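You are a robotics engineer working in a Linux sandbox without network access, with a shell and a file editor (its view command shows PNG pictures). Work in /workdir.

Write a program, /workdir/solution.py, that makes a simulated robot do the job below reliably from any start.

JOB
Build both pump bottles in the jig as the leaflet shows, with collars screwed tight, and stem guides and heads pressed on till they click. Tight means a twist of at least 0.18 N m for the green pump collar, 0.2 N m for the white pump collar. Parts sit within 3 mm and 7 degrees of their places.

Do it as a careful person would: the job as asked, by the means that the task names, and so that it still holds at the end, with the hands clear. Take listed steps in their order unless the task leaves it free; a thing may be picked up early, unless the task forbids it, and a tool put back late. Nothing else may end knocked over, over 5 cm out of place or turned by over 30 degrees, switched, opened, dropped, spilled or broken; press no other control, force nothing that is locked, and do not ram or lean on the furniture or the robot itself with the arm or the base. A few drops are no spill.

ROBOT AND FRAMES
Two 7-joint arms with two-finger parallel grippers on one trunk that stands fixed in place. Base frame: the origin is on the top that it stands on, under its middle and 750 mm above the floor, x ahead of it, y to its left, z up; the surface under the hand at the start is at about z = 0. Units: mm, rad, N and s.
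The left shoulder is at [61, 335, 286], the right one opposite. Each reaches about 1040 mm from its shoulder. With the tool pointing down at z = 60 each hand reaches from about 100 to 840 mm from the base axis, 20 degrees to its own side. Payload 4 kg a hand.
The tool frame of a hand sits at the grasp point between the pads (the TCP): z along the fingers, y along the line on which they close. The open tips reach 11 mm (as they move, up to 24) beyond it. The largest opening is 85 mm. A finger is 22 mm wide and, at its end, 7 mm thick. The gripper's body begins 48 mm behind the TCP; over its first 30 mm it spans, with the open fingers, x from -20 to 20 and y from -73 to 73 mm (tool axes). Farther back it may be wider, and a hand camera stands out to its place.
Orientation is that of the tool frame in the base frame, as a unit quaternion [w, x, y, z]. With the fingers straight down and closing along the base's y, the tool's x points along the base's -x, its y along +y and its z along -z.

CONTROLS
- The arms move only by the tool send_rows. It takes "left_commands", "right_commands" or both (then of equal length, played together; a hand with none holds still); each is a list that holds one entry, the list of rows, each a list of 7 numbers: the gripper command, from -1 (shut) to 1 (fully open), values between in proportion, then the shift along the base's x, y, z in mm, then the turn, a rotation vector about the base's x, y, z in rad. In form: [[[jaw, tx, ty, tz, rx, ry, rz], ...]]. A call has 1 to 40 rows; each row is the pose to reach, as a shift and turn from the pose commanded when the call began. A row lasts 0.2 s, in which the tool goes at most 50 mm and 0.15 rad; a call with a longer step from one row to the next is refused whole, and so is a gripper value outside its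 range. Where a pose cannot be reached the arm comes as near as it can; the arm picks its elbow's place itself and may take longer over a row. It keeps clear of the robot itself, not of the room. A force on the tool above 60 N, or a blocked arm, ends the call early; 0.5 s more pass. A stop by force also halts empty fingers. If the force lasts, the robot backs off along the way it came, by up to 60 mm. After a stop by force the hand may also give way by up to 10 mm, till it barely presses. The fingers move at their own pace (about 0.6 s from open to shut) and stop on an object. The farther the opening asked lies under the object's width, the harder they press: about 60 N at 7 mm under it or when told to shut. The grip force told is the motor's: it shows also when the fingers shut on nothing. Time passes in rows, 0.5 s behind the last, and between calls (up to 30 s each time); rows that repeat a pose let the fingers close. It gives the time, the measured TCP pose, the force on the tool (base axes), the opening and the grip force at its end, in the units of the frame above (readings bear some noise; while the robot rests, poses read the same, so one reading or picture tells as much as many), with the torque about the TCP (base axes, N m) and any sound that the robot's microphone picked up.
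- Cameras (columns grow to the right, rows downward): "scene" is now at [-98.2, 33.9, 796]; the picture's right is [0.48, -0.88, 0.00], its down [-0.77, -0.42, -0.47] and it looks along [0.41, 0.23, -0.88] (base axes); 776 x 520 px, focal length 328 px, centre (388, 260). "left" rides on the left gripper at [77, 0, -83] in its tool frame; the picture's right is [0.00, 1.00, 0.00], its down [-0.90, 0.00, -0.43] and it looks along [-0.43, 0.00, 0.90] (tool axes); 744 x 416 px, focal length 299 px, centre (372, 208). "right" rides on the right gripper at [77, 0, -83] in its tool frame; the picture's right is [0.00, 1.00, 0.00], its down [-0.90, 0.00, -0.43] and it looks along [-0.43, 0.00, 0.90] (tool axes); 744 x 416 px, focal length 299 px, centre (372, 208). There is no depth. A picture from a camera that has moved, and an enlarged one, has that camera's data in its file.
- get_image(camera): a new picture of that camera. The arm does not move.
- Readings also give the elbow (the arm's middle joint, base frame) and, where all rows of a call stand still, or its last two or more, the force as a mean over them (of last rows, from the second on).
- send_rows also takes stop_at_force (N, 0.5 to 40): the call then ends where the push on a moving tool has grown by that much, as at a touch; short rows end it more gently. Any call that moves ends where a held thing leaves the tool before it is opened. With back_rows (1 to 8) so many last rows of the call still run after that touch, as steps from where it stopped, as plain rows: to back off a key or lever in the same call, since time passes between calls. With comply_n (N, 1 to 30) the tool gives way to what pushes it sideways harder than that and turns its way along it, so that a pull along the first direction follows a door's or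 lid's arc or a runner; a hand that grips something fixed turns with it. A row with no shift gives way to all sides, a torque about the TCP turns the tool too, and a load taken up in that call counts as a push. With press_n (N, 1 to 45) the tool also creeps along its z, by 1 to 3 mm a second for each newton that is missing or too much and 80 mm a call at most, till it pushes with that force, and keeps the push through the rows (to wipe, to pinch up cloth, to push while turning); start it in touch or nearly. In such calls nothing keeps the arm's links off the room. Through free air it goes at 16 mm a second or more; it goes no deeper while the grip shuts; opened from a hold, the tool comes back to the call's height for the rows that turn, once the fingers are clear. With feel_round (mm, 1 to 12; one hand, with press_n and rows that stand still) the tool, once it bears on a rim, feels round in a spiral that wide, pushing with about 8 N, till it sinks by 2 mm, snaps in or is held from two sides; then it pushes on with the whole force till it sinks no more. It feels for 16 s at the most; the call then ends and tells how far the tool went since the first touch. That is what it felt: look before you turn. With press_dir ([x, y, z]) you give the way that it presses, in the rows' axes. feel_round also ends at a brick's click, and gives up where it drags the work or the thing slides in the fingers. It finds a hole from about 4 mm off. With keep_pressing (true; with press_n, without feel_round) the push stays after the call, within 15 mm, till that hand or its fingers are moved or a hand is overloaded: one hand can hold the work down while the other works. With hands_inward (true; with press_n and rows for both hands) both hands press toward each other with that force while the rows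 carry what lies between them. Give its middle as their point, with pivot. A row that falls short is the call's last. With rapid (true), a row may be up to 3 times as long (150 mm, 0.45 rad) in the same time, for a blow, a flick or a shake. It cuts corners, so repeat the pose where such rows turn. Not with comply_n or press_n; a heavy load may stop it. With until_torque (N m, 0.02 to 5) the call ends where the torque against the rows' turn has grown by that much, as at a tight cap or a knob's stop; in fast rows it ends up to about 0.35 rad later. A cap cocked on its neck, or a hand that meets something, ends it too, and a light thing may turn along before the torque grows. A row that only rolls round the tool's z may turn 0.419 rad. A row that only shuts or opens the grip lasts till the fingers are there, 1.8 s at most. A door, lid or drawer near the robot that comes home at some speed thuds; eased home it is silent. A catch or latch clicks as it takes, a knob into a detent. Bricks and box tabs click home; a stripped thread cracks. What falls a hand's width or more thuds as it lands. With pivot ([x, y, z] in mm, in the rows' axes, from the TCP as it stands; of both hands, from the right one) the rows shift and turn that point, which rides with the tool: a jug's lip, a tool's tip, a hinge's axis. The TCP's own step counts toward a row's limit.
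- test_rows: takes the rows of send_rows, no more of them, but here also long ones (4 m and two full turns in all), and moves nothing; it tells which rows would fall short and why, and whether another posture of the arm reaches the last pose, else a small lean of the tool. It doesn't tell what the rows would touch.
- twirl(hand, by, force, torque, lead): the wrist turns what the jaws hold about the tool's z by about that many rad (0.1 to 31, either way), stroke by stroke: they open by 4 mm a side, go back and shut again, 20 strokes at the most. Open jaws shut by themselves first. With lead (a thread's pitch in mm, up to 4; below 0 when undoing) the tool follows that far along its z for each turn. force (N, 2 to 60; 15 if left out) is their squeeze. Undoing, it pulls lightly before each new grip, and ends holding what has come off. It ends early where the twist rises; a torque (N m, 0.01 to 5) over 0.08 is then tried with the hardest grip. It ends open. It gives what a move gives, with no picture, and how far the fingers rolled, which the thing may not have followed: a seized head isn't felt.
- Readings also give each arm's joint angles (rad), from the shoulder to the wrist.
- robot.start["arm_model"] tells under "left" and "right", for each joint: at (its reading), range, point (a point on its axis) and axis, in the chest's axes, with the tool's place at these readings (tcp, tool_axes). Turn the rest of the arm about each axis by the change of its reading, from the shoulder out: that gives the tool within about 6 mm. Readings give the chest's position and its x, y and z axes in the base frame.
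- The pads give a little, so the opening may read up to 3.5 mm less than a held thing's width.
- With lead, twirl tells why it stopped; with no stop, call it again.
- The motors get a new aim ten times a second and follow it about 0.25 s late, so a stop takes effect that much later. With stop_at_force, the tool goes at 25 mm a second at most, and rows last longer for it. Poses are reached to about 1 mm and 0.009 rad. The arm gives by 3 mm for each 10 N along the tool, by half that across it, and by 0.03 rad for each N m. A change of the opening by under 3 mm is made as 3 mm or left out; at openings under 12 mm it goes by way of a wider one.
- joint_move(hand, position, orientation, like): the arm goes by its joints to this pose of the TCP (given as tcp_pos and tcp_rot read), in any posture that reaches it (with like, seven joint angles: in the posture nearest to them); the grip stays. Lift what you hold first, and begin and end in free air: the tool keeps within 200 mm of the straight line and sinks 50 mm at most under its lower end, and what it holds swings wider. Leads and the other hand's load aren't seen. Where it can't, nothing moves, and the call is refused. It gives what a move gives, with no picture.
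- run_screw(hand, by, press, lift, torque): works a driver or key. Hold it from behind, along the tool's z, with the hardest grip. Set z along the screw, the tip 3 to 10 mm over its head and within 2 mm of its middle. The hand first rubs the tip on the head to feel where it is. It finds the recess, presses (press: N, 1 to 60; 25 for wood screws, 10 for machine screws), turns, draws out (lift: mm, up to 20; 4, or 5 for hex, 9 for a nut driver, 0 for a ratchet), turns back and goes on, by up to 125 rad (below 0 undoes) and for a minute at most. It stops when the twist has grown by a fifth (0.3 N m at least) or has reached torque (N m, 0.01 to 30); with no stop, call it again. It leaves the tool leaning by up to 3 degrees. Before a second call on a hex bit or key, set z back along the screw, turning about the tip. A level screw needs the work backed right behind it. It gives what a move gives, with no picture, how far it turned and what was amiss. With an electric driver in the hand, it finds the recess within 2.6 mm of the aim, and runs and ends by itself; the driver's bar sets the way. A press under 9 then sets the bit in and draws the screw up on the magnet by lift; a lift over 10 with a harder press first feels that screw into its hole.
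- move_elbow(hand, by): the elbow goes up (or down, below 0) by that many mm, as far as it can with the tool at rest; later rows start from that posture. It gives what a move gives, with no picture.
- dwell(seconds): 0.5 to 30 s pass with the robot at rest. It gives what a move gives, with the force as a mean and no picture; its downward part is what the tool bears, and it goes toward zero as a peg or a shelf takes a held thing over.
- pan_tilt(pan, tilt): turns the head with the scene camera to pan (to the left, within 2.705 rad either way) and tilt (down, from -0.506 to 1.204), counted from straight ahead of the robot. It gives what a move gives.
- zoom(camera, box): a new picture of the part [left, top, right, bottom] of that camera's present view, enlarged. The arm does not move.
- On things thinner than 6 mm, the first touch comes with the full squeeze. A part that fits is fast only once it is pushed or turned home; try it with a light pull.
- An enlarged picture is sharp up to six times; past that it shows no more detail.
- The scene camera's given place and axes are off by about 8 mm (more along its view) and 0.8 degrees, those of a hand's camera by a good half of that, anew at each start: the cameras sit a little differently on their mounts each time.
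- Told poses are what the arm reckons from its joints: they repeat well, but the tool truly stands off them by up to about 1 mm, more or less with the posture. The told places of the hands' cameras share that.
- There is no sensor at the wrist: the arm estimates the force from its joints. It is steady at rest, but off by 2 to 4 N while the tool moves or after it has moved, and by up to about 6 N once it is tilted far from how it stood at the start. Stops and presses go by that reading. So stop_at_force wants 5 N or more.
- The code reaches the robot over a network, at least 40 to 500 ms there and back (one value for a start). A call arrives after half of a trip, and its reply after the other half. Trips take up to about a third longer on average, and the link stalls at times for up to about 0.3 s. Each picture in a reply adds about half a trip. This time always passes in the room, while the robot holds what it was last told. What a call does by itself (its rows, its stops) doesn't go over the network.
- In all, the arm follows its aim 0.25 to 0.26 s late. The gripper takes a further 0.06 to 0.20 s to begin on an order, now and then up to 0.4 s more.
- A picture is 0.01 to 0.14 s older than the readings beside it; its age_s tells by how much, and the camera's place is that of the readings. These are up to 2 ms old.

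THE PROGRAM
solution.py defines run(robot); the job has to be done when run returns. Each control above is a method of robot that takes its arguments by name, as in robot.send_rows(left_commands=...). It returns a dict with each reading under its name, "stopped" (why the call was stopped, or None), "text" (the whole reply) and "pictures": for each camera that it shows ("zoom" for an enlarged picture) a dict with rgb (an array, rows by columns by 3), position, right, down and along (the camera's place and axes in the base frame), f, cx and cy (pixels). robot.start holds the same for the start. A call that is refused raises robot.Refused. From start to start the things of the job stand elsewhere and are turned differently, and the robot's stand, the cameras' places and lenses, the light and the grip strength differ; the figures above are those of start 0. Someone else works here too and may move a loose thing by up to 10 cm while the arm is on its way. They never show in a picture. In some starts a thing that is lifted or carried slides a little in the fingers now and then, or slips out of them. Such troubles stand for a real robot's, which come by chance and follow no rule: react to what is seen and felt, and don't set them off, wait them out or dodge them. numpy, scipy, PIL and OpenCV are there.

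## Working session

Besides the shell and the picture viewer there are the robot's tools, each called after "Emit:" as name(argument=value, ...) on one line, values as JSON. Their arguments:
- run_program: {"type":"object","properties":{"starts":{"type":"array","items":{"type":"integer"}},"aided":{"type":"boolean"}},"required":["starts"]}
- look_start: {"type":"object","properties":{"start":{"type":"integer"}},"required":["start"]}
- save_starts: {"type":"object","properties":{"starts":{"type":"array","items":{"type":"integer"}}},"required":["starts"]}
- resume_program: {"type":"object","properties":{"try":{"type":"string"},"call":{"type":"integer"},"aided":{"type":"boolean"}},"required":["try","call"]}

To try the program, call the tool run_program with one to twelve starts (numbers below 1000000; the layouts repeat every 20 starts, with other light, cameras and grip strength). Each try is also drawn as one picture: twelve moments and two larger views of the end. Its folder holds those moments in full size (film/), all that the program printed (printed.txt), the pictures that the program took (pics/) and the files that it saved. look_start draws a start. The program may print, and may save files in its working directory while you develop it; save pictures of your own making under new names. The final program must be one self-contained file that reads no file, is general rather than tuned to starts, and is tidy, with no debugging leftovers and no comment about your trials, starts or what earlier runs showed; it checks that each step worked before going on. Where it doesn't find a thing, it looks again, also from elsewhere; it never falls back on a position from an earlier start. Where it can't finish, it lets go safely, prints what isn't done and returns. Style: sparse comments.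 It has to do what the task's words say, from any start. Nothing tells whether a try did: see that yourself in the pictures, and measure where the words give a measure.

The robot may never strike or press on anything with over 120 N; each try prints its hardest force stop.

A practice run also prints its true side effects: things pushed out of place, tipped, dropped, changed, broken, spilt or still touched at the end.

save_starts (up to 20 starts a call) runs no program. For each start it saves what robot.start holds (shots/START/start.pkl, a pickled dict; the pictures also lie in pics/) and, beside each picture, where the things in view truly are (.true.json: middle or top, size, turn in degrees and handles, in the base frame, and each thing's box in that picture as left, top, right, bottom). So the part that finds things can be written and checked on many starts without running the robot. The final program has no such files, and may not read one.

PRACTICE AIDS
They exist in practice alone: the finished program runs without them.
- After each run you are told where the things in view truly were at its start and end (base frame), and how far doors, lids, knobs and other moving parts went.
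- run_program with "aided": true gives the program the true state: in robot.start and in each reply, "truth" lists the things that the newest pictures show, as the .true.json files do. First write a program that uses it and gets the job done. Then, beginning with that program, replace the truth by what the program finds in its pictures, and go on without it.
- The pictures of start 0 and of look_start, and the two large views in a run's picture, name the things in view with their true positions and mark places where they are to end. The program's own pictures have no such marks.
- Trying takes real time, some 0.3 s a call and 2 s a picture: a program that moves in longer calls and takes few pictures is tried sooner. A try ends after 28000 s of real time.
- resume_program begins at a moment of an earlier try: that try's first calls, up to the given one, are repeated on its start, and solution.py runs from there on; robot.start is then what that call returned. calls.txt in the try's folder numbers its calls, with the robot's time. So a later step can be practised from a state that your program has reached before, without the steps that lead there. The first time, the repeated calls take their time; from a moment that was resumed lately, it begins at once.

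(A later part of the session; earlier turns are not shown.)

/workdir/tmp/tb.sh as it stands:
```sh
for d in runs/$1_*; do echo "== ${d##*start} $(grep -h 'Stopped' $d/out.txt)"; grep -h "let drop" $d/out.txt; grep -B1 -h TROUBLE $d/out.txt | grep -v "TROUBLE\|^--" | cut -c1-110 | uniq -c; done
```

Emit:
run_program(starts=[500,501,502,503,504,505,506,507,508,509,510,511])

```text
start 500: the program ran to its end; ended at 1581 s after 706 calls; force stops 0; side effects: none; picture: runs/036_start500/film.png
truly, at the start (base frame, mm): empty blue bottle middle [312.0, 334.0, 61.0], turned 77.0 degrees; pump chamber middle [323.0, 485.0, 78.0], turned 0.0 degrees; pump spring middle [273.0, 36.0, 21.0], turned 19.0 degrees; pump piston middle [216.0, 50.0, 33.0], turned 152.0 degrees; pump chamber middle [323.0, 415.0, 78.0], turned 0.0 degrees; pump spring middle [226.0, -14.0, 15.0], turned -84.0 degrees; pump piston middle [131.0, 119.0, 33.0], turned -24.0 degrees; green pump collar middle [312.0, -25.0, 9.0], turned 109.0 degrees; green stem guide middle [306.0, 98.0, 12.0], turned 3.0 degrees; green spout head middle [348.0, 52.0, 23.0], turned -87.0 degrees; white pump collar middle [266.0, 96.0, 15.0], turned 3.0 degrees; white stem guide middle [215.0, 110.0, 12.0], turned 175.0 degrees; white spout head middle [345.0, 112.0, 23.0], turned -87.0 degrees; pump leaflet middle [504.0, 186.0, 133.0], turned -87.0 degrees; pump parts board middle [247.0, 70.0, 10.0], turned -87.0 degrees; green pump head middle [667.0, 449.0, 160.0], slid to -0.0 (shut 0.0, open 11.0)
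truly, at the end (base frame, mm): empty blue bottle middle [177.0, 298.0, 69.0], turned 106.0 degrees; pump chamber middle [177.0, 204.0, 79.0], turned 40.0 degrees; pump spring middle [177.0, 299.0, 104.0], turned -15.0 degrees; empty brown bottle middle [178.0, 204.0, 69.0], turned 147.0 degrees; pump chamber middle [178.0, 298.0, 79.0], turned 31.0 degrees; green pump collar middle [177.0, 298.0, 124.0], turned 127.0 degrees; green stem guide middle [178.0, 298.0, 140.0], turned 78.0 degrees; green spout head middle [178.0, 311.0, 170.0], turned -90.0 degrees; white pump collar middle [178.0, 204.0, 124.0], turned 158.0 degrees; white stem guide middle [177.0, 204.0, 140.0], turned 174.0 degrees; white spout head middle [177.0, 216.0, 170.0], turned -90.0 degrees
truly, parts that move: green pump head slides from 0 (shut) to 11 (open) mm: -0 at the start, -0 to -0 on the way, -0 at the end; black spray button slides from 0 (shut) to 6 (open) mm: -0 at the start, -0 to -0 on the way, -0 at the end
Both pumps are built.
[707 1581s] cpu 305

start 501: the program ran to its end; ended at 1460 s after 686 calls; force stops 0; side effects: none; picture: runs/036_start501/film.png
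truly, at the start (base frame, mm): empty blue bottle middle [323.0, 394.0, 67.0], turned -155.0 degrees; pump chamber middle [438.0, 467.0, 78.0], turned -3.0 degrees; valve ball middle [240.0, 88.0, 17.0], turned -1.0 degrees; pump spring middle [280.0, 28.0, 21.0], turned -1.0 degrees; pump piston middle [363.0, 4.0, 33.0], turned 42.0 degrees; empty brown bottle middle [354.0, 500.0, 67.0], turned 81.0 degrees; pump chamber middle [435.0, 397.0, 78.0], turned -3.0 degrees; valve ball middle [240.0, 28.0, 17.0], turned -1.0 degrees; pump spring middle [320.0, -15.0, 7.0], turned 179.0 degrees; pump piston middle [346.0, 48.0, 33.0], turned -108.0 degrees; green pump collar middle [260.0, -10.0, 13.0], turned -82.0 degrees; green stem guide middle [255.0, 122.0, 12.0], turned 11.0 degrees; green spout head middle [433.0, -32.0, 11.0], turned 42.0 degrees; white pump collar middle [360.0, 87.0, 15.0], turned -1.0 degrees; white stem guide middle [400.0, 27.0, 12.0], turned -1.0 degrees; white spout head middle [429.0, 115.0, 17.0], turned -167.0 degrees
truly, at the end (base frame, mm): empty blue bottle middle [278.0, 298.0, 69.0], turned -171.0 degrees; pump chamber middle [278.0, 203.0, 79.0], turned -33.0 degrees; empty brown bottle middle [278.0, 204.0, 69.0], turned 35.0 degrees; pump chamber middle [278.0, 298.0, 79.0], turned -7.0 degrees; green pump collar middle [278.0, 298.0, 124.0], turned 150.0 degrees; green stem guide middle [278.0, 298.0, 140.0], turned 87.0 degrees; green spout head middle [278.0, 310.0, 170.0], turned -90.0 degrees; white pump collar middle [278.0, 204.0, 124.0], turned 174.0 degrees; white stem guide middle [278.0, 203.0, 140.0], turned -32.0 degrees; white spout head middle [278.0, 216.0, 170.0], turned -90.0 degrees
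Both pumps are built.
[687 1460s] cpu 232

start 502: the program ran to its end; ended at 1186 s after 589 calls; force stops 0; side effects: none; picture: runs/036_start502/film.png
truly, at the start (base frame, mm): empty blue bottle middle [233.0, 429.0, 67.0], turned -110.0 degrees; pump chamber middle [427.0, 471.0, 78.0], turned -11.0 degrees; valve ball middle [252.0, 85.0, 17.0], turned 0.0 degrees; pump spring middle [240.0, 145.0, 7.0], turned 0.0 degrees; pump piston middle [451.0, -24.0, 27.0], turned -95.0 degrees; empty brown bottle middle [376.0, 510.0, 67.0], turned 167.0 degrees; pump chamber middle [414.0, 403.0, 78.0], turned -11.0 degrees; valve ball middle [252.0, 25.0, 17.0], turned 0.0 degrees; pump spring middle [234.0, -15.0, 15.0], turned -153.0 degrees; pump piston middle [332.0, 25.0, 35.0], turned 0.0 degrees; green pump collar middle [372.0, 25.0, 15.0], turned 0.0 degrees; green stem guide middle [421.0, 39.0, 12.0], turned -15.0 degrees; green spout head middle [365.0, -25.0, 11.0], turned 157.0 degrees; white pump collar middle [370.0, 129.0, 14.0], turned -23.0 degrees; white stem guide middle [304.0, 96.0, 12.0], turned 142.0 degrees; white spout head middle [452.0, 97.0, 23.0], turned -90.0 degrees
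truly, at the end (base frame, mm): empty blue bottle middle [279.0, 297.0, 69.0], turned -143.0 degrees; pump chamber middle [279.0, 203.0, 79.0], turned -40.0 degrees; empty brown bottle middle [279.0, 203.0, 69.0], turned 108.0 degrees; pump chamber middle [279.0, 297.0, 79.0], turned -22.0 degrees; green pump collar middle [279.0, 297.0, 124.0], turned 148.0 degrees; green stem guide middle [279.0, 297.0, 140.0], turned -45.0 degrees; green spout head middle [279.0, 309.0, 170.0], turned -90.0 degrees; white pump collar middle [279.0, 203.0, 124.0], turned 97.0 degrees; white stem guide middle [279.0, 203.0, 140.0], turned 157.0 degrees; white spout head middle [279.0, 215.0, 170.0], turned -89.0 degrees
Both pumps are built.
[590 1186s] cpu 231

start 503: the program ran to its end; ended at 1155 s after 567 calls; force stops 0; side effects: none; picture: runs/036_start503/film.png
truly, at the start (base frame, mm): empty blue bottle middle [405.0, 377.0, 61.0], turned -163.0 degrees; pump chamber middle [373.0, 535.0, 78.0], turned 0.0 degrees; pump spring middle [236.0, 187.0, 7.0], turned 0.0 degrees; pump piston middle [360.0, 101.0, 33.0], turned 83.0 degrees; empty brown bottle middle [257.0, 508.0, 67.0], turned 17.0 degrees; pump chamber middle [373.0, 465.0, 78.0], turned 0.0 degrees; pump spring middle [261.0, 113.0, 21.0], turned 76.0 degrees; pump piston middle [189.0, 39.0, 27.0], turned 24.0 degrees; green pump collar middle [322.0, 75.0, 15.0], turned 0.0 degrees; green stem guide middle [362.0, 135.0, 12.0], turned 0.0 degrees; green spout head middle [238.0, 14.0, 11.0], turned 95.0 degrees; white pump collar middle [322.0, 135.0, 15.0], turned 0.0 degrees; white stem guide middle [326.0, 33.0, 6.0], turned -82.0 degrees; white spout head middle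 [404.0, 168.0, 11.0], turned 89.0 degrees; dust cap middle [345.0, -198.0, 112.0], turned 40.0 degrees; black spray button middle [345.0, -198.0, 113.0], slid to -0.0 (shut 0.0, open 6.0)
truly, at the end (base frame, mm): empty blue bottle middle [229.0, 347.0, 69.0], turned -133.0 degrees; pump chamber middle [229.0, 253.0, 79.0], turned -16.0 degrees; empty brown bottle middle [229.0, 253.0, 69.0], turned -30.0 degrees; pump chamber middle [230.0, 348.0, 79.0], turned 6.0 degrees; green pump collar middle [229.0, 347.0, 124.0], turned 173.0 degrees; green stem guide middle [230.0, 348.0, 140.0], turned 15.0 degrees; green spout head middle [229.0, 360.0, 170.0], turned -90.0 degrees; white pump collar middle [229.0, 253.0, 124.0], turned 131.0 degrees; white stem guide middle [229.0, 253.0, 140.0], turned -81.0 degrees; white spout head middle [229.0, 266.0, 170.0], turned -90.0 degrees
truly, parts that move: black spray button slides from 0 (shut) to 6 (open) mm: -0 at the start, -0 to -0 on the way, -0 at the end; green pump head slides from 0 (shut) to 11 (open) mm: -0 at the start, -0 to -0 on the way, -0 at the end
Both pumps are built.
[568 1155s] cpu 215

start 504: the program ran to its end; ended at 1199 s after 591 calls; force stops 0; side effects: none; picture: runs/036_start504/film.png
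truly, at the start (base frame, mm): empty blue bottle middle [230.0, 406.0, 67.0], turned -128.0 degrees; pump chamber middle [406.0, 486.0, 78.0], turned 2.0 degrees; valve ball middle [252.0, 85.0, 17.0], turned 0.0 degrees; pump spring middle [327.0, 49.0, 21.0], turned -125.0 degrees; pump piston middle [344.0, -21.0, 27.0], turned 175.0 degrees; empty brown bottle middle [338.0, 513.0, 67.0], turned 85.0 degrees; pump chamber middle [409.0, 417.0, 78.0], turned 2.0 degrees; valve ball middle [252.0, 25.0, 17.0], turned 0.0 degrees; pump spring middle [395.0, 38.0, 21.0], turned -92.0 degrees; pump piston middle [249.0, 115.0, 33.0], turned -92.0 degrees; green pump collar middle [300.0, 129.0, 13.0], turned -173.0 degrees; green stem guide middle [371.0, 114.0, 12.0], turned 86.0 degrees; green spout head middle [452.0, 37.0, 23.0], turned -90.0 degrees; white pump collar middle [308.0, -7.0, 14.0], turned 2.0 degrees; white stem guide middle [395.0, -18.0, 6.0], turned 32.0 degrees; white spout head middle [452.0, 97.0, 23.0], turned -90.0 degrees
truly, at the end (base frame, mm): empty blue bottle middle [278.0, 298.0, 69.0], turned -127.0 degrees; pump chamber middle [279.0, 204.0, 79.0], turned -13.0 degrees; empty brown bottle middle [279.0, 204.0, 69.0], turned 54.0 degrees; pump chamber middle [278.0, 298.0, 79.0], turned -9.0 degrees; pump spring middle [278.0, 298.0, 104.0], turned -87.0 degrees; green pump collar middle [278.0, 298.0, 124.0], turned -27.0 degrees; green stem guide middle [278.0, 298.0, 140.0], turned 87.0 degrees; green spout head middle [279.0, 310.0, 170.0], turned -90.0 degrees; white pump collar middle [279.0, 204.0, 124.0], turned 154.0 degrees; white stem guide middle [279.0, 204.0, 140.0], turned 2.0 degrees; white spout head middle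 [279.0, 216.0, 170.0], turned -90.0 degrees
Both pumps are built.
[592 1199s] cpu 252

start 505: the program ran to its end; ended at 1185 s after 559 calls; force stops 0; side effects: none; picture: runs/036_start505/film.png
truly, at the start (base frame, mm): empty blue bottle middle [169.0, 313.0, 65.0], turned 175.0 degrees; pump chamber middle [365.0, 385.0, 78.0], turned 5.0 degrees; pump spring middle [237.0, -114.0, 15.0], turned 134.0 degrees; pump piston middle [221.0, -31.0, 33.0], turned 98.0 degrees; empty brown bottle middle [207.0, 398.0, 67.0], turned 91.0 degrees; pump chamber middle [371.0, 315.0, 78.0], turned 5.0 degrees; pump spring middle [244.0, 20.0, 21.0], turned 53.0 degrees; pump piston middle [257.0, -27.0, 33.0], turned 29.0 degrees; green pump collar middle [397.0, -122.0, 9.0], turned -145.0 degrees; green stem guide middle [357.0, -10.0, 12.0], turned -4.0 degrees; green spout head middle [393.0, -61.0, 23.0], turned -94.0 degrees; white pump collar middle [317.0, -8.0, 15.0], turned -4.0 degrees; white stem guide middle [310.0, -46.0, 12.0], turned -94.0 degrees; white spout head middle [397.0, -1.0, 23.0], turned -94.0 degrees; pump leaflet middle [571.0, -2.0, 133.0], turned -99.0 degrees; chamber board middle [293.0, 344.0, 64.0], turned -85.0 degrees
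truly, at the end (base frame, mm): empty blue bottle middle [227.0, 198.0, 69.0], turned 173.0 degrees; pump chamber middle [228.0, 103.0, 79.0], turned -56.0 degrees; empty brown bottle middle [228.0, 103.0, 69.0], turned 109.0 degrees; pump chamber middle [228.0, 198.0, 79.0], turned 49.0 degrees; green pump collar middle [227.0, 198.0, 124.0], turned 41.0 degrees; green stem guide middle [228.0, 198.0, 140.0], turned 41.0 degrees; green spout head middle [228.0, 210.0, 170.0], turned -91.0 degrees; white pump collar middle [228.0, 103.0, 124.0], turned 129.0 degrees; white stem guide middle [228.0, 103.0, 140.0], turned -49.0 degrees; white spout head middle [228.0, 115.0, 170.0], turned -90.0 degrees
truly, parts that move: pink spray button slides from 0 (shut) to 6 (open) mm: -0 at the start, -0 to -0 on the way, -0 at the end; black spray button slides from 0 (shut) to 6 (open) mm: -0 at the start, -0 to -0 on the way, -0 at the end
Both pumps are built.
[560 1185s] cpu 250

start 506: the program ran to its end; ended at 1287 s after 596 calls; force stops 0; side effects: none; picture: runs/036_start506/film.png
truly, at the start (base frame, mm): empty blue bottle middle [221.0, 449.0, 65.0], turned -163.0 degrees; pump chamber middle [423.0, 485.0, 78.0], turned 0.0 degrees; valve ball middle [252.0, 85.0, 17.0], turned 0.0 degrees; pump spring middle [440.0, -21.0, 7.0], turned 179.0 degrees; pump piston middle [280.0, 144.0, 21.0], turned -73.0 degrees; empty brown bottle middle [328.0, 487.0, 67.0], turned 0.0 degrees; pump chamber middle [423.0, 415.0, 78.0], turned 0.0 degrees; valve ball middle [252.0, 25.0, 17.0], turned 0.0 degrees; pump spring middle [232.0, 59.0, 21.0], turned 165.0 degrees; pump piston middle [308.0, 27.0, 33.0], turned -21.0 degrees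; green pump collar middle [361.0, -8.0, 14.0], turned 43.0 degrees; green stem guide middle [412.0, 85.0, 12.0], turned 0.0 degrees; green spout head middle [452.0, 37.0, 23.0], turned -90.0 degrees; white pump collar middle [372.0, 85.0, 15.0], turned 0.0 degrees; white stem guide middle [412.0, 25.0, 12.0], turned 0.0 degrees; white spout head middle [452.0, 97.0, 23.0], turned -90.0 degrees
truly, at the end (base frame, mm): empty blue bottle middle [279.0, 297.0, 69.0], turned -156.0 degrees; pump chamber middle [279.0, 203.0, 79.0], turned -104.0 degrees; pump spring middle [277.0, 203.0, 104.0], turned -97.0 degrees; empty brown bottle middle [279.0, 203.0, 69.0], turned -119.0 degrees; pump chamber middle [279.0, 297.0, 79.0], turned -25.0 degrees; pump piston middle [279.0, 297.0, 140.0], turned 20.0 degrees; green pump collar middle [279.0, 297.0, 124.0], turned -136.0 degrees; green stem guide middle [279.0, 297.0, 140.0], turned 105.0 degrees; green spout head middle [279.0, 309.0, 170.0], turned -89.0 degrees; white pump collar middle [279.0, 203.0, 124.0], turned 176.0 degrees; white stem guide middle [279.0, 203.0, 140.0], turned 31.0 degrees; white spout head middle [279.0, 215.0, 170.0], turned -90.0 degrees
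Both pumps are built.
[597 1287s] cpu 236

start 507: the program ran to its end; ended at 1331 s after 597 calls; force stops 0; side effects: none; picture: runs/036_start507/film.png
truly, at the start (base frame, mm): empty blue bottle middle [199.0, 401.0, 67.0], turned -79.0 degrees; pump chamber middle [374.0, 478.0, 78.0], turned -6.0 degrees; pump spring middle [268.0, 10.0, 21.0], turned 40.0 degrees; pump piston middle [303.0, 28.0, 33.0], turned 111.0 degrees; empty brown bottle middle [245.0, 495.0, 67.0], turned 82.0 degrees; pump chamber middle [367.0, 408.0, 78.0], turned -6.0 degrees; pump spring middle [307.0, -19.0, 7.0], turned -177.0 degrees; pump piston middle [276.0, 118.0, 33.0], turned 178.0 degrees; green pump collar middle [204.0, -25.0, 9.0], turned -62.0 degrees; green stem guide middle [282.0, 84.0, 12.0], turned 2.0 degrees; green spout head middle [402.0, 37.0, 23.0], turned -90.0 degrees; white pump collar middle [322.0, 85.0, 15.0], turned 0.0 degrees; white stem guide middle [346.0, -7.0, 10.0], turned -92.0 degrees; white spout head middle [242.0, 91.0, 17.0], turned 89.0 degrees; pump parts board middle [302.0, 60.0, 10.0], turned -90.0 degrees; pump leaflet middle [581.0, 163.0, 133.0], turned -80.0 degrees
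truly, at the end (base frame, mm): empty blue bottle middle [229.0, 297.0, 69.0], turned -80.0 degrees; pump chamber middle [229.0, 204.0, 79.0], turned -143.0 degrees; pump spring middle [227.0, 298.0, 104.0], turned 87.0 degrees; pump piston middle [228.0, 203.0, 140.0], turned 64.0 degrees; empty brown bottle middle [228.0, 204.0, 69.0], turned -57.0 degrees; pump chamber middle [228.0, 298.0, 79.0], turned 25.0 degrees; pump spring middle [228.0, 204.0, 104.0], turned -89.0 degrees; pump piston middle [229.0, 297.0, 140.0], turned -166.0 degrees; green pump collar middle [229.0, 297.0, 124.0], turned -13.0 degrees; green stem guide middle [228.0, 298.0, 140.0], turned 46.0 degrees; green spout head middle [229.0, 309.0, 170.0], turned -90.0 degrees; white pump collar middle [228.0, 204.0, 124.0], turned 152.0 degrees; white stem guide middle [229.0, 204.0, 140.0], turned -18.0 degrees; white spout head middle [228.0, 215.0, 170.0], turned -90.0 degrees
truly, parts that move: black spray button slides from 0 (shut) to 6 (open) mm: -0 at the start, -0 to -0 on the way, -0 at the end; green pump head slides from 0 (shut) to 11 (open) mm: -0 at the start, -0 to -0 on the way, -0 at the end
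Both pumps are built.
[598 1331s] cpu 230

start 508: the program ran to its end; ended at 1471 s after 671 calls; force stops 0; side effects: none; picture: runs/036_start508/film.png
truly, at the start (base frame, mm): empty blue bottle middle [220.0, 433.0, 64.0], turned -176.0 degrees; pump chamber middle [423.0, 485.0, 78.0], turned 0.0 degrees; valve ball middle [252.0, 85.0, 17.0], turned 0.0 degrees; pump spring middle [369.0, -18.0, 15.0], turned 59.0 degrees; pump piston middle [285.0, 144.0, 21.0], turned 114.0 degrees; empty brown bottle middle [346.0, 495.0, 67.0], turned 102.0 degrees; pump chamber middle [423.0, 415.0, 78.0], turned 0.0 degrees; valve ball middle [252.0, 25.0, 17.0], turned 0.0 degrees; pump spring middle [322.0, 138.0, 7.0], turned 5.0 degrees; pump piston middle [332.0, 25.0, 35.0], turned 0.0 degrees; green pump collar middle [380.0, 128.0, 14.0], turned 21.0 degrees; green stem guide middle [317.0, -19.0, 6.0], turned 40.0 degrees; green spout head middle [446.0, -30.0, 11.0], turned 101.0 degrees; white pump collar middle [236.0, -11.0, 13.0], turned -104.0 degrees; white stem guide middle [331.0, 65.0, 12.0], turned -175.0 degrees; white spout head middle [420.0, 47.0, 17.0], turned -49.0 degrees
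truly, at the end (base frame, mm): empty blue bottle middle [278.0, 298.0, 69.0], turned 167.0 degrees; pump chamber middle [278.0, 203.0, 79.0], turned -110.0 degrees; empty brown bottle middle [279.0, 203.0, 69.0], turned -21.0 degrees; pump chamber middle [278.0, 298.0, 79.0], turned -27.0 degrees; green pump collar middle [278.0, 298.0, 124.0], turned 115.0 degrees; green stem guide middle [278.0, 298.0, 140.0], turned 40.0 degrees; green spout head middle [279.0, 311.0, 170.0], turned -90.0 degrees; white pump collar middle [279.0, 203.0, 124.0], turned 54.0 degrees; white stem guide middle [278.0, 203.0, 140.0], turned 154.0 degrees; white spout head middle [278.0, 216.0, 170.0], turned -90.0 degrees
Both pumps are built.
[672 1471s] cpu 332

start 509: the program ran to its end; ended at 1355 s after 580 calls; force stops 0; side effects: none; picture: runs/036_start509/film.png
truly, at the start (base frame, mm): empty blue bottle middle [247.0, 389.0, 67.0], turned 93.0 degrees; pump chamber middle [429.0, 489.0, 78.0], turned 1.0 degrees; valve ball middle [252.0, 85.0, 17.0], turned 0.0 degrees; pump spring middle [413.0, 74.0, 21.0], turned -19.0 degrees; pump piston middle [360.0, 127.0, 27.0], turned -153.0 degrees; empty brown bottle middle [279.0, 469.0, 67.0], turned -12.0 degrees; pump chamber middle [430.0, 419.0, 78.0], turned 1.0 degrees; valve ball middle [252.0, 25.0, 17.0], turned 0.0 degrees; pump spring middle [231.0, 59.0, 21.0], turned -47.0 degrees; pump piston middle [273.0, -13.0, 27.0], turned 150.0 degrees; green pump collar middle [372.0, 25.0, 15.0], turned 0.0 degrees; green stem guide middle [294.0, 126.0, 11.0], turned 167.0 degrees; green spout head middle [311.0, 36.0, 17.0], turned -1.0 degrees; white pump collar middle [372.0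, 85.0, 15.0], turned 0.0 degrees; white stem guide middle [351.0, -26.0, 6.0], turned -101.0 degrees; white spout head middle [452.0, 97.0, 23.0], turned -90.0 degrees
truly, at the end (base frame, mm): empty blue bottle middle [277.0, 297.0, 69.0], turned 89.0 degrees; pump chamber middle [277.0, 203.0, 79.0], turned -24.0 degrees; valve ball middle [277.0, 203.0, 89.0], turned -35.0 degrees; pump spring middle [279.0, 297.0, 104.0], turned -34.0 degrees; pump piston middle [278.0, 297.0, 140.0], turned -158.0 degrees; empty brown bottle middle [278.0, 202.0, 69.0], turned -45.0 degrees; pump chamber middle [278.0, 297.0, 79.0], turned -7.0 degrees; pump spring middle [276.0, 203.0, 104.0], turned -81.0 degrees; green pump collar middle [277.0, 297.0, 124.0], turned 115.0 degrees; green stem guide middle [278.0, 297.0, 140.0], turned 150.0 degrees; green spout head middle [278.0, 309.0, 170.0], turned -90.0 degrees; white pump collar middle [278.0, 202.0, 124.0], turned 147.0 degrees; white stem guide middle [277.0, 203.0, 140.0], turned -115.0 degrees; white spout head middle [278.0, 215.0, 170.0], turned -90.0 degrees
Both pumps are built.
[581 1355s] cpu 237

start 510: the program ran to its end; ended at 1527 s after 709 calls; force stops 0; side effects: none; picture: runs/036_start510/film.png
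truly, at the start (base frame, mm): empty blue bottle middle [354.0, 446.0, 67.0], turned 164.0 degrees; pump chamber middle [430.0, 528.0, 78.0], turned 3.0 degrees; valve ball middle [252.0, 135.0, 17.0], turned 0.0 degrees; pump spring middle [261.0, 25.0, 15.0], turned 98.0 degrees; pump piston middle [370.0, 167.0, 33.0], turned -31.0 degrees; empty brown bottle middle [335.0, 525.0, 67.0], turned 3.0 degrees; pump chamber middle [434.0, 458.0, 78.0], turned 3.0 degrees; valve ball middle [252.0, 75.0, 17.0], turned 0.0 degrees; pump spring middle [404.0, 190.0, 7.0], turned 0.0 degrees; pump piston middle [271.0, 184.0, 6.0], turned 109.0 degrees; green pump collar middle [434.0, 27.0, 9.0], turned -86.0 degrees; green stem guide middle [412.0, 135.0, 12.0], turned 0.0 degrees; green spout head middle [452.0, 87.0, 23.0], turned -90.0 degrees; white pump collar middle [322.0, 35.0, 12.0], turned -168.0 degrees; white stem guide middle [379.0, 41.0, 10.0], turned -34.0 degrees; white spout head middle [325.0, 92.0, 17.0], turned -20.0 degrees
truly, at the end (base frame, mm): empty blue bottle middle [277.0, 347.0, 69.0], turned 149.0 degrees; pump chamber middle [277.0, 253.0, 79.0], turned -11.0 degrees; pump piston middle [277.0, 347.0, 140.0], turned -44.0 degrees; empty brown bottle middle [278.0, 253.0, 69.0], turned -27.0 degrees; pump chamber middle [277.0, 347.0, 79.0], turned -31.0 degrees; pump spring middle [278.0, 252.0, 104.0], turned -118.0 degrees; green pump collar middle [277.0, 347.0, 124.0], turned 61.0 degrees; green stem guide middle [277.0, 347.0, 140.0], turned 30.0 degrees; green spout head middle [277.0, 359.0, 170.0], turned -90.0 degrees; white pump collar middle [278.0, 253.0, 124.0], turned 17.0 degrees; white stem guide middle [277.0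, 253.0, 140.0], turned -24.0 degrees; white spout head middle [277.0, 265.0, 170.0], turned -90.0 degrees
Both pumps are built.
[710 1527s] cpu 313

start 511: the program ran to its end; ended at 1412 s after 622 calls; force stops 0; side effects: none; picture: runs/036_start511/film.png
truly, at the start (base frame, mm): empty blue bottle middle [243.0, 440.0, 67.0], turned 150.0 degrees; pump chamber middle [408.0, 491.0, 78.0], turned 3.0 degrees; valve ball middle [252.0, 85.0, 17.0], turned 0.0 degrees; pump spring middle [286.0, -12.0, 15.0], turned 102.0 degrees; pump piston middle [388.0, 0.0, 33.0], turned 147.0 degrees; empty brown bottle middle [340.0, 497.0, 67.0], turned 131.0 degrees; pump chamber middle [411.0, 421.0, 78.0], turned 3.0 degrees; valve ball middle [252.0, 25.0, 17.0], turned 0.0 degrees; pump spring middle [405.0, 139.0, 7.0], turned -1.0 degrees; pump piston middle [447.0, -25.0, 27.0], turned 7.0 degrees; green pump collar middle [302.0, 44.0, 15.0], turned -76.0 degrees; green stem guide middle [347.0, -6.0, 11.0], turned -168.0 degrees; green spout head middle [452.0, 37.0, 23.0], turned -90.0 degrees; white pump collar middle [294.0, 129.0, 13.0], turned -9.0 degrees; white stem guide middle [354.0, 127.0, 10.0], turned -87.0 degrees; white spout head middle [452.0, 97.0, 23.0], turned -90.0 degrees
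truly, at the end (base frame, mm): empty blue bottle middle [279.0, 297.0, 69.0], turned 135.0 degrees; pump chamber middle [279.0, 203.0, 79.0], turned -13.0 degrees; empty brown bottle middle [279.0, 203.0, 69.0], turned 115.0 degrees; pump chamber middle [280.0, 297.0, 79.0], turned -34.0 degrees; pump spring middle [278.0, 202.0, 104.0], turned 114.0 degrees; green pump collar middle [279.0, 297.0, 124.0], turned 73.0 degrees; green stem guide middle [280.0, 297.0, 140.0], turned -156.0 degrees; green spout head middle [280.0, 309.0, 170.0], turned -90.0 degrees; white pump collar middle [279.0, 203.0, 124.0], turned 122.0 degrees; white stem guide middle [279.0, 203.0, 140.0], turned 167.0 degrees; white spout head middle [279.0, 215.0, 170.0], turned -90.0 degrees
Both pumps are built.
[623 1412s] cpu 229
```

```bash
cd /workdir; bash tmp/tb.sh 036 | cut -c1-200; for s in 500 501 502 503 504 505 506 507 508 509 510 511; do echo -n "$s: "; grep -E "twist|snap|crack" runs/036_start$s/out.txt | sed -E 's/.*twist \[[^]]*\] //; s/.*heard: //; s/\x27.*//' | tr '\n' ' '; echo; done
```

```text
== 500 
      2 the right hand did not get through (it fell short)
      1 the right arm was stopped on its way (stopped (right hand): the held thing left the tool; the commanded pose i
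      1 the green collar cannot be put down with this grip
      1 the right arm finds no free way
== 501 
      1 the green head is not where it was
== 502 
== 503 
== 504 
== 505 
      1 the brown bottle has not stayed in its place
== 506 
      1 the spring is not where it was
== 507 
== 508 
[122 324s]    let drop [277.72 296.66  34.39] False
      1 the spring is not between the fingers
      1 the piston is not where it was
      1 the green collar is not between the fingers
== 509 
[129 352s]    let drop [277.87 296.88  34.13] True
== 510 
      1 the blue bottle is not between the fingers
      1 the left arm was stopped on its way (stopped (left hand): the held thing left the tool; the commanded pose is 
      1 the spring is not where it was
== 511 
500: 0.3 0.45 0.12 0.25 0.36 snap snap snap snap 
501: 0.03 0.25 0.31 0.53 0.47 snap snap snap snap 
502: 0.41 0.44 snap snap snap snap 
503: 0.47 0.21 0.38 snap snap snap snap 
504: 0.09 0.25 0.39 0.35 snap snap snap snap 
505: 0.53 0.26 0.53 snap snap snap snap 
506: 0.35 0.38 snap snap snap snap 
507: 0.26 0.35 0.32 snap snap snap snap 
508: 0.06 -0.06 0.28 0.46 0.2 0.22 0.39 snap snap snap snap 
509: 0.25 0.4 0.3 0.63 snap snap snap snap 
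510: 0.46 0.11 0.46 snap snap snap snap 
511: 0.38 0.34 snap snap snap snap 
```

View /workdir/runs/036_start510/film.png

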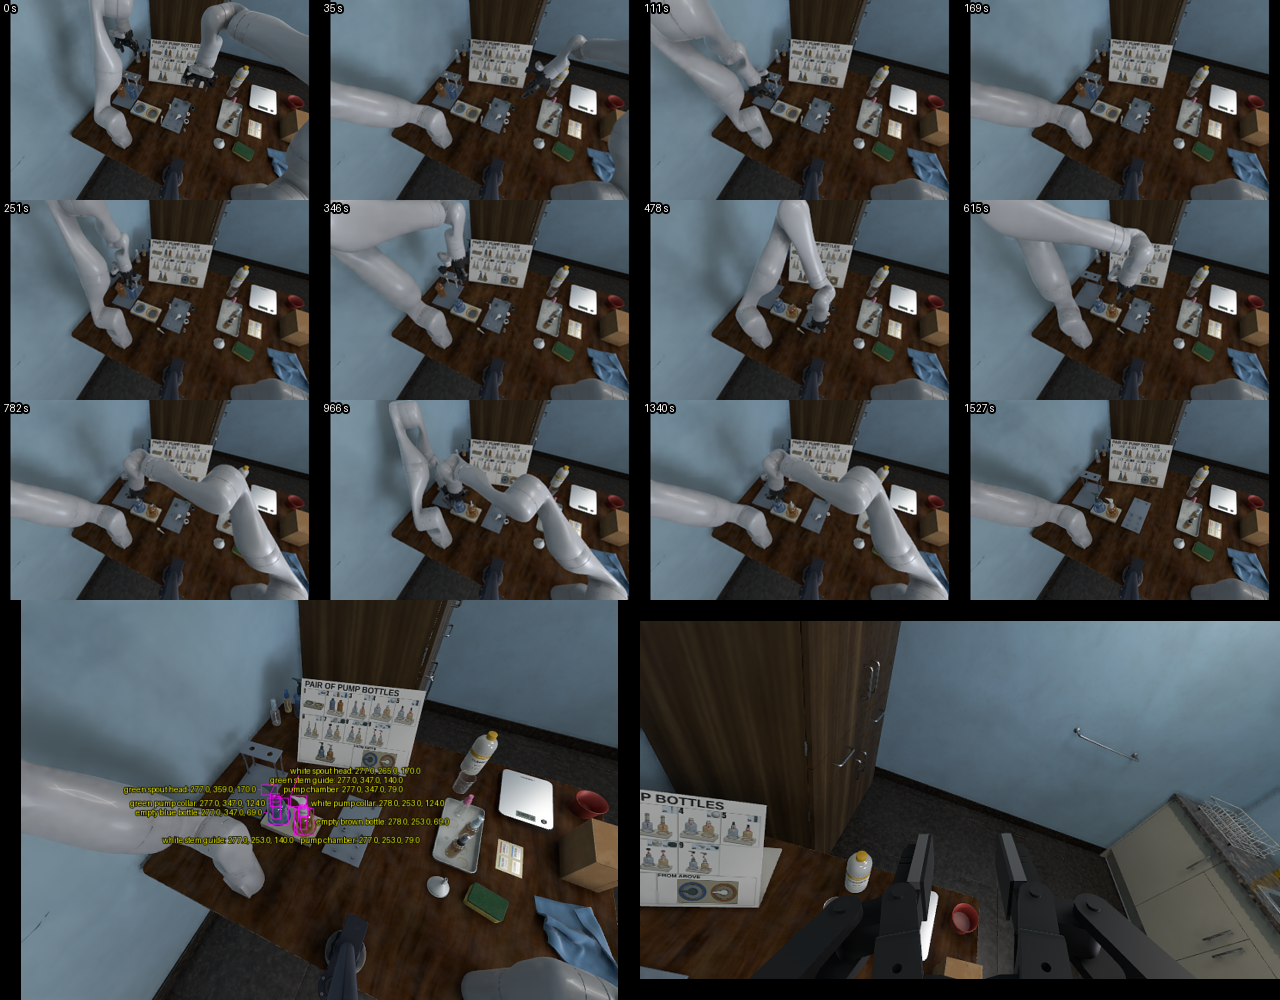

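```bash
cd /workdir && grep -v -E "warmth|\] board|felt|press|stroke|cal |fit " runs/036_start500/out.txt | grep -n -E "fell short|was stopped|cannot be put|no free way" -B7 -A7 | cut -c1-190 | head -110
```

```text
65-[242 623s]    sight [0.7 0.2 0. ] 0.85 [178.13 203.3 ] [75]
66-[250 637s]    check piston [-0.06  0.54 -0.17 -0.    0.    0.  ] 0.76 fill 1.0
67-[256 654s] take green collar right cost 8.0 slant 0.00 42.1 [312.   -25.38   0.02] [ 0.05  0.19  0.01  0.   -0.   -0.  ] 1.0
68-[259 661s]    gap 29.2 45.5 [-0.57 -0.1  20.13]
69-[263 671s]    in hand False [ 0.5 -0.5  0. ] 0.87 [ 0.25 -0.05 -0.12  0.   -0.    0.  ]
70-[263 671s]    sight [0.1 0.1 0. ] 0.79 [177.19 297.22] [96]
71-[267 678s]    wobbled [ -1.16  -0.25 131.17] [-1.4 -0.1 -2. ]
72:the right hand did not get through (it fell short)
73-[270 682s] TROUBLE 
74-[275 688s]    in hand False [0. 0. 0.] 0.87 [ 0.1  -0.   -0.17  0.   -0.    0.  ]
75-[275 688s]    sight [-0.3  0.   0. ] 0.78 [176.89 297.22] [95]
76-[279 694s]    wobbled [ -0.32  -0.42 132.46] [-2.3 -1.5 -0.7]
77:the right hand did not get through (it fell short)
78-[282 699s] TROUBLE 
79-[287 705s]    in hand False [0. 0. 0.] 0.94 [ 0.09 -0.03 -0.11 -0.   -0.   -0.  ]
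80-[290 714s]    set down green collar [318.48 250.07   0.42] [318.22 249.66   0.  ] [0. 0. 1.]
81-[298 731s] take green collar right cost 7.8 slant 0.00 42.1 [318.6  250.15   0.09] [ 0.13  0.08 -0.    0.    0.    0.  ] 1.0
82-[298 731s]    opening True 1.0 True
83-[301 737s]    gap 28.9 44.7 [-0.03 -0.32 19.86]
84-[304 743s]    TEXT joint_move ['heard: thud', 'stopped (right hand): the held thing left the tool; the commanded pose is now the measured one']
85:the right arm was stopped on its way (stopped (right hand): the held thing left the tool; the commanded pose is now the measured one)
86-[304 743s] TROUBLE 
87-[316 768s] found green collar [293.76 312.61  14.66] [-0.85  0.53 -0.  ] 0.97
88-[323 802s] take green collar right cost 6.3 slant 1.57 42.1 [293.27 311.94  14.67] [-0.45 -0.61  0.01 -0.   -0.   -0.01] 0.97
89-[323 802s]    opening False 0.52 False
90-[326 809s]    gap 28.9 45.5 [-12.03   0.01  18.99]
91-[328 813s] hand over green collar right 21.4 [342.17 -12.2  332.72] [-0.28  0.93 -0.24] [-0.2  -0.3  -0.93] [ 0.    0.   29.63]
92-[334 831s]    gap 28.9 44.4 [ 0.08 -0.32 20.87]
93-[334 831s]    forces [-0.5  1.5 -3. ] [0.4 1.7 1.9] 28.9
94:the green collar cannot be put down with this grip
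95-[336 835s] TROUBLE 
96-[341 843s]    in hand False [0. 0. 0.] 0.95 [ 0.33 -0.02 -0.23 -0.   -0.   -0.  ]
97-[344 852s]    set down green collar [338.32 -70.83   0.71] [338.22 -70.34   0.  ] [0. 0. 1.]
98-[353 880s] take green collar right cost 3.3 slant 0.20 42.1 [337.95 -70.32   0.04] [-0.37  0.51  0.    0.    0.    0.  ] 1.0
99-[353 880s]    opening True 1.0 True
100-[356 886s]    gap 28.9 45.0 [ 0.15  0.7  21.78]
101-[360 897s]    in hand False [ 0.  -0.5  0. ] 0.98 [-0.03 -0.07 -0.2  -0.   -0.01 -0.  ]
--
116-[496 1176s]    hold 54.7 21.1 [-0.7 -1.5  3.9]
117-[498 1177s] refused it found no way there; nothing moved
118-[500 1181s] refused it found no way there; nothing moved
119-[501 1181s] refused it found no way there; nothing moved
120-[503 1184s] refused it found no way there; nothing moved
121-[504 1184s] refused it found no way there; nothing moved
122-[506 1187s] refused it found no way there; nothing moved
123:the right arm finds no free way
124-[506 1187s] TROUBLE 
125-[511 1197s] screw plan 3.0 left [ 0.77 -0.21  0.61] [ 0.11  0.77 -0.91  1.95  0.09  1.49 -0.68] [-0.19 -0.04  0.98] [ 1.47  0.6   0.    1.39 -0.21  1.1   1.36] 0.79
126-[515 1221s]    hold 54.4 20.6 [-1.8  2.7 -0.2]
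127-[519 1228s]    sight [-0.9  0.   0. ] 0.83 [176.83 203.6 ] [146]
128-[595 1360s]    twist [0.24 0.12] 0.12
129-[600 1368s]    twist [0.25 0.29] 0.25
130-[605 1374s]    twist [0.38 0.36] 0.36
```

```bash
cd /workdir && grep -n -E "not stayed" -B8 -A10 runs/036_start505/out.txt | cut -c1-190; echo; grep -n -E "not between" -B12 -A12 runs/036_start508/out.txt | grep -v -E "warmth|\] board" | cut -c1-190
```

```text
35-[56 209s]    felt [0. 0.] [0.19 0.38] 8.2 [ 0.2 -1.3  1.6]
36-[61 214s]    check blue bottle [ 1.07  0.45 -1.65  0.01  0.01  0.  ] 0.86 fill 0.83
37-[67 226s] take brown bottle right cost 1.3 slant 0.50 37.0 [206.37 398.66   6.12] [ 0.62 -0.11 -0.01  0.   -0.   -0.  ] 0.85
38-[70 232s]    gap 24.4 47.0 [-24.1    0.11  66.29]
39-[74 238s]    in hand False [-1.5  2.   0. ] 0.94 [-0.52  0.13  0.7  -0.    0.   -0.  ]
40-[74 238s]    sight [0.1 0.  0. ] 1.0 [227.51 103.45] [123]
41-[77 248s]    felt [0. 0.] [-0.15  0.03] 7.7 [ 0.  -1.2  6.5]
42-[83 253s]    check brown bottle [ 0.4   0.96 -4.64  0.02  0.    0.  ] 0.91 fill 0.69
43:the brown bottle has not stayed in its place
44-[83 253s] TROUBLE 
45-[94 270s]    check brown bottle [ 0.22 -0.05 -1.83  0.   -0.    0.  ] 0.86 fill 0.72
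46-[101 284s] take chamber right cost 1.4 slant 0.25 32.6 [369.74 315.19  15.  ] [-0.22  0.12 -0.    0.    0.    0.  ] 0.86
47-[104 290s]    gap 19.5 46.3 [-15.22   0.14  77.96]
48-[108 296s]    in hand False [0.   4.   0.03] 0.7 [ 0.54  0.37  0.25 -0.01  0.   -0.  ]
49-[108 296s]    sight [0.7 0.2 0. ] 0.89 [227.97 197.65] [85]
50-[111 308s]    felt [0. 0.] [0.27 0.79] 16.3 [ 0.6 -2.2  4.2]
51-[117 314s]    check chamber [-0.11  0.45 -0.59  0.04  0.01  0.  ] 0.88 fill 1.0
52-[124 327s] take chamber left cost 1.4 slant 0.00 32.6 [364.02 384.98  15.  ] [-0.15  0.1  -0.    0.   -0.   -0.  ] 0.89
53-[127 333s]    gap 19.5 46.5 [-0.15 -0.45 78.79]

72-[188 445s]    in hand False [ 0.  0. -0.] 1.0 [-0.02 -0.02 -0.04 -0.    0.   -0.  ]
73-[188 445s]    sight [-0.2 -0.3  0. ] 0.9 [277.71 201.63] [81]
74-[191 449s]    felt [0. 0.] [-0.15  0.16] 142.3 [ 1.  -0.6  0.4]
75-[195 453s]    bore ball 1.02
76-[201 482s] take spring right cost 0.2 slant 0.00 26.6 [368.15 -17.36  -0.49] [ 0.07  0.36  0.    0.   -0.   -0.  ] 0.73
77-[204 488s]    gap 13.2 47.9 [-0.1   0.17 24.44]
78-[208 495s]    sight [-0.8  0.2  0. ] 0.87 [277.35 297.41] [79]
79-[211 502s]    felt [0. 0.] [0.09 0.59] 129.4 [0.7 0.5 0.2]
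80-[215 505s]    bore spring 0.64
81-[221 523s] take spring right cost 7.1 slant 1.32 20.6 [319.85 152.61   6.8 ] [ 0.31  0.27 -0.   -0.   -0.    0.  ] 0.78
82-[224 529s]    gap 10.8 47.4 [-1.29  1.68 28.43]
83-[225 530s]    TEXT send_rows ['stopped in row 3 (right hand): the held thing left the tool; the commanded pose is now the measured one']
84:the spring is not between the fingers
85-[225 530s] TROUBLE 
88-[237 555s] found spring [322.08 124.16   6.8 ] [-0.02  1.   -0.  ] 0.69
89-[243 584s] take spring right cost 6.6 slant 1.32 26.6 [321.3  153.57   6.8 ] [ 0.21 -0.07 -0.   -0.    0.    0.02] 0.53
90-[246 590s]    gap 11.6 48.0 [ 1.76 -1.36 26.91]
91-[254 603s]    sight [-0.4 -0.1  0. ] 0.68 [277.31 201.53] [30, 52]
92-[257 608s]    felt [0. 0.] [ 0.3  -0.22] 136.8 [1.8 0.4 2.3]
93-[262 616s]    bore spring 0.49
94-[268 645s] take piston right cost 0.2 slant 0.00 21.0 [335.03  21.61   6.02] [ 3.83 -3.19 -0.    0.    0.    0.  ] 0.14
95-the piston is not where it was
96-[268 645s] TROUBLE 
--
107-[292 721s]    sight [-0.2  0.   0. ] 0.88 [277.15 297.41] [75]
108-[295 730s]    felt [0. 0.] [-0.39  0.14] 112.0 [ 1.5 -1.   0.7]
109-[300 734s]    check piston [-0.8  -0.06 -1.51 -0.02 -0.01  0.  ] 0.88 fill 0.81
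110-[306 753s] take piston right cost 4.2 slant 1.08 21.0 [287.9  128.27   3.9 ] [ 1.42  3.9   1.37  0.01 -0.03  0.04] 0.76
111-[309 759s]    gap 7.6 47.8 [ 1.68 -0.35 23.67]
112-[313 769s]    in hand False [-0.5   1.   -0.03] 0.5 [-0.05  0.17  0.04  0.   -0.   -0.  ]
113-[313 769s]    sight [-0.1  0.5  0. ] 0.74 [277.21 202.03] [53]
114-[316 776s]    felt [0. 0.] [-0.2  -0.01] 124.6 [ 0.8 -0.9  2.7]
115-[321 781s]    check piston [-1.94  1.15 -0.47 -0.01 -0.    0.  ] 0.71 fill 1.0
116-[328 793s] take green collar right cost 0.3 slant 0.00 42.1 [437.32 209.41   0.03] [-1.47  0.    0.01  0.   -0.    0.  ] 1.0
117-[328 793s]    opening True 1.0 True
118-[331 799s]    gap 0.0 35.9 [-0.03 -0.07 20.12]
119:the green collar is not between the fingers
120-[331 799s] TROUBLE 
122-[344 829s] found green collar [536.76 201.43   0.02] [ 0. -0.  1.] 0.96
123-[350 852s] take green collar left cost 0.8 slant 0.00 42.1 [537.28 202.12   0.03] [ 0.52  0.69  0.01  0.   -0.   -0.  ] 1.0
124-[350 852s]    opening True 1.0 True
125-[353 858s]    gap 29.3 48.1 [-0.13  0.25 20.92]
126-[357 865s]    in hand False [ 0.  -0.5  0. ] 0.99 [ 0.11  0.01 -0.38 -0.   -0.   -0.  ]
127-[357 865s]    sight [ 0.7 -0.2  0. ] 0.79 [277.85 297.21] [91]
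128-[360 874s]    felt [0. 0.] [0.23 0.1 ] 121.5 [0.5 0.9 2.7]
129-[365 878s]    check green collar [-0.01 -0.19  1.09  0.   -0.    0.  ] 0.94 fill 0.94
130-[365 878s] screw plan 3.0 left [0.27 0.75 0.61] [ 0.59  0.52  0.    2.09 -0.5   1.37 -0.31] [ 0.04 -0.19  0.98] [ 1.18  0.8   0.    1.    0.12  1.18 -0.62] 0.98
131-[369 903s]    hold 56.0 26.9 [-0.4 -1.   2.8]
```

```bash
cd /workdir && python3 - <<'E'
import pickle,numpy as np
np.set_printoptions(precision=2,suppress=True,linewidth=200)
L=pickle.load(open('runs/036_start500/log.pkl','rb'))
for i in range(259,272):
    n,k,r=L[i]
    if isinstance(r,str): print(i,n,r); continue
    rows=k.get('right_commands')
    print(i,n,None if not rows else np.array(rows[0][-1]),{a:b for a,b in k.items() if 'commands' not in a and a in('stop_at_force','press_n')},r.get('right_tcp_pos'),r.get('right_joint angles'),r.get('stopped'))
    x=[l for l in r['text'].split('\n') if not any(l.startswith(p) for p in('left_','right_','time','chest','head'))]
    print('      ',' | '.join(x)[:300])
E
sed -n '/take green collar right cost 8.0/,+12p' runs/036_start500/out.txt | cut -c1-200; sed -n 173,215p src/a_geom.py
```

```text
259 send_rows [-1.  0.  0. 25.  0.  0.  0.] {} [312.4, -24.8, 55.2] [0.841, 0.595, -0.049, 2.009, 0.052, 0.539, 0.908] None
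       right joints allow a turn about the tool's z of: [5.061, -3.142]
260 send_rows [ -1.     0.     0.   160.22   0.     0.     0.  ] {} [312.4, -24.8, 215.1] [0.801, 0.311, -0.096, 1.805, 0.033, 1.03, 0.925] None
       right joints allow a turn about the tool's z of: [5.236, -3.316]
261 joint_move None {} [208.5, 328.8, 215.4] [1.339, 1.042, -0.044, 0.443, 0.038, 1.658, 2.581] None
       
262 zoom None {} None None None
       1.89 times; it has an f, cx and cy of its own
263 send_rows [ -1.   -31.26 -31.69 -10.12  -0.     0.    -0.  ] {} [177.4, 297.0, 205.5] [1.363, 0.892, -0.058, 0.794, 0.045, 1.459, 2.532] None
       right joints allow a turn about the tool's z of: [0.349, -0.175]
264 send_rows [ -1.  -0.  -0. -30.   0.  -0.  -0.] {} [177.1, 297.2, 175.5] [1.36, 0.908, -0.065, 0.86, 0.051, 1.379, 2.529] None
       right joints allow a turn about the tool's z of: [0.0, -0.698]
265 send_rows [ -1.     0.     0.   -27.74   0.     0.     0.  ] {'stop_at_force': 7} [177.3, 297.3, 171.7] [1.36, 0.909, -0.065, 0.866, 0.052, 1.372, 2.527] None
       right hand out of reach, approached as far as the arm can: row 6 (row 6: the arm would meet the other arm; short by 3.0 mm and 0.0 rad) | right joints allow a turn about the tool's z of: [0.0, -0.698]
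266 send_rows [-1.  0.  0.  0.  0.  0.  0.] {'press_n': 6} [177.2, 297.8, 160.4] [1.333, 0.96, -0.087, 0.801, 0.028, 1.428, 2.545] None
       right hand out of reach, approached as far as the arm can: row 4 (row 4: the arm would meet the robot's body; short by 1.0 mm and 0.052 rad) | right joints allow a turn about the tool's z of: [0.0, -0.698]
267 send_rows [ -1.     0.     0.   -12.67   0.     0.     0.  ] {'stop_at_force': 7} [177.4, 298.2, 159.5] [1.339, 0.965, -0.084, 0.792, 0.033, 1.433, 2.541] None
       right hand out of reach, approached as far as the arm can: row 5 (row 5: the arm would meet the other arm; short by 3.0 mm and 0.0 rad) | right joints allow a turn about the tool's z of: [0.0, -0.698]
268 send_rows [-1.    0.    0.   15.17  0.    0.    0.  ] {} [178.1, 298.0, 173.0] [1.337, 0.958, -0.087, 0.763, 0.035, 1.471, 2.541] None
       right joints allow a turn about the tool's z of: [0.0, -0.524]
269 send_rows [-1.   -0.87 -1.07 11.8   0.03 -0.05  0.  ] {} [177.0, 296.5, 184.6] [1.356, 0.901, -0.075, 0.845, 0.059, 1.401, 2.52] None
       right joints allow a turn about the tool's z of: [0.0, -0.175]
270 dwell None {} [177.1, 296.6, 184.5] [1.356, 0.901, -0.077, 0.845, 0.059, 1.401, 2.52] None
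       
271 dwell None {} [177.1, 296.6, 184.6] [1.356, 0.901, -0.077, 0.845, 0.059, 1.401, 2.52] None
       
[256 654s] take green collar right cost 8.0 slant 0.00 42.1 [312.   -25.38   0.02] [ 0.05  0.19  0.01  0.   -0.   -0.  ] 1.0
[259 661s]    gap 29.2 45.5 [-0.57 -0.1  20.13]
[263 671s]    in hand False [ 0.5 -0.5  0. ] 0.87 [ 0.25 -0.05 -0.12  0.   -0.    0.  ]
[263 671s]    sight [0.1 0.1 0. ] 0.79 [177.19 297.22] [96]
[266 676s]    felt [0. 0.] [0.36 0.19] 142.4 [-1.9 -0.2 -2.4]
[267 678s]    wobbled [ -1.16  -0.25 131.17] [-1.4 -0.1 -2. ]
the right hand did not get through (it fell short)
[270 682s] TROUBLE 
[275 688s]    in hand False [0. 0. 0.] 0.87 [ 0.1  -0.   -0.17  0.   -0.    0.  ]
[275 688s]    sight [-0.3  0.   0. ] 0.78 [176.89 297.22] [95]
[278 693s]    felt [0. 0.] [0.03 0.7 ] 142.3 [-1.5 -1.1  0.2]
[279 694s]    wobbled [ -0.32  -0.42 132.46] [-2.3 -1.5 -0.7]
the right hand did not get through (it fell short)
def forward(side, u):
    """Tool place, tool axes, elbow and wrist for joint angles u."""
    upper = about(2, u[..., 0]) @ about(1, u[..., 1])
    lower = upper @ about(2, u[..., 2]) @ about(1, u[..., 3])
    R = lower @ about(2, u[..., 4]) @ about(1, u[..., 5]) @ about(2, u[..., 6] - np.pi)
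    elbow = SHOULDER[side] + UPPER_ARM * upper[..., 2]
    wrist = elbow + FOREARM * lower[..., 2]
    return wrist + HAND * R[..., 2], R, elbow, wrist


def inverse(side, p, R, swivel):
    """Joint angles with the elbow swung to the left by swivel, and the margin to the arm's limits in mm."""
    w = p - HAND * R[..., 2] - SHOULDER[side]
    d = norm(w)
    along = (d * d + UPPER_ARM ** 2 - FOREARM ** 2) / (2 * d)
    out = np.sqrt(np.maximum(UPPER_ARM ** 2 - along ** 2, 1))
    left = unit(np.cross(UP, w))
    e = along[..., None] * unit(w) + out[..., None] * (np.cos(swivel) * np.cross(unit(w), left) + np.sin(swivel) * left)
    back = np.where((unit(e[..., :2]) * unit(w[..., :2])).sum(-1) < -.3, -1, 1)
    u1, u2 = np.arctan2(back * e[..., 1], back * e[..., 0]), back * lean(unit(e))
    upper = about(2, u1) @ about(1, u2)
    f = unit(apply(upper.swapaxes(-1, -2), w - e))
    u3, u4 = np.arctan2(f[..., 1], f[..., 0]), lean(f)
    M = (upper @ about(2, u3) @ about(1, u4)).swapaxes(-1, -2) @ R @ about(2, np.pi)
    flip = np.where(abs(np.arctan2(M[..., 1, 2], M[..., 0, 2])) > 2.2, -1, 1)
    u5, u6 = np.arctan2(flip * M[..., 1, 2], flip * M[..., 0, 2]), flip * lean(M[..., 2])
    u7 = np.arctan2(flip * M[..., 2, 1], -flip * M[..., 2, 0])
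    u = np.stack([u1, u2, u3, u4, u5, u6, u7], -1)
    joints = (vec(2.6, 2.1, 2.6, 9, 2.6, 1.95, 2.9) - abs(u)).min(-1)
    return u, np.minimum.reduce([d - 246, 730 - d, 100 * joints, 100 * (abs(u6) - .2)])


def awkwardness(u):
    """Grows where the arm winds itself up or leans back over its shoulder."""
    return np.maximum(abs(u[..., [0, 2, 4]]) - vec(1.4, .9, 1.3), 0).sum(-1) + 2 * np.maximum(-u[..., 1], 0)


def finger_boxes(p, R, gap):
    """What the fingers hide from their own camera."""
    tip = tip_reach(gap)
    blocks = [((gap / 2 + 3.5, tip - 20), (PAD_HALF + .4, 3.9, 20.4)), ((gap / 2 + 10, tip - 28), (PAD_HALF, 5, 22)),
              ((gap / 2 + 22, tip - 55), (17, 22, 22))]
    return [Box(p + R @ vec(0, side * y, z), R, half) for (y, z), half in blocks for side in (-1, 1)]
```

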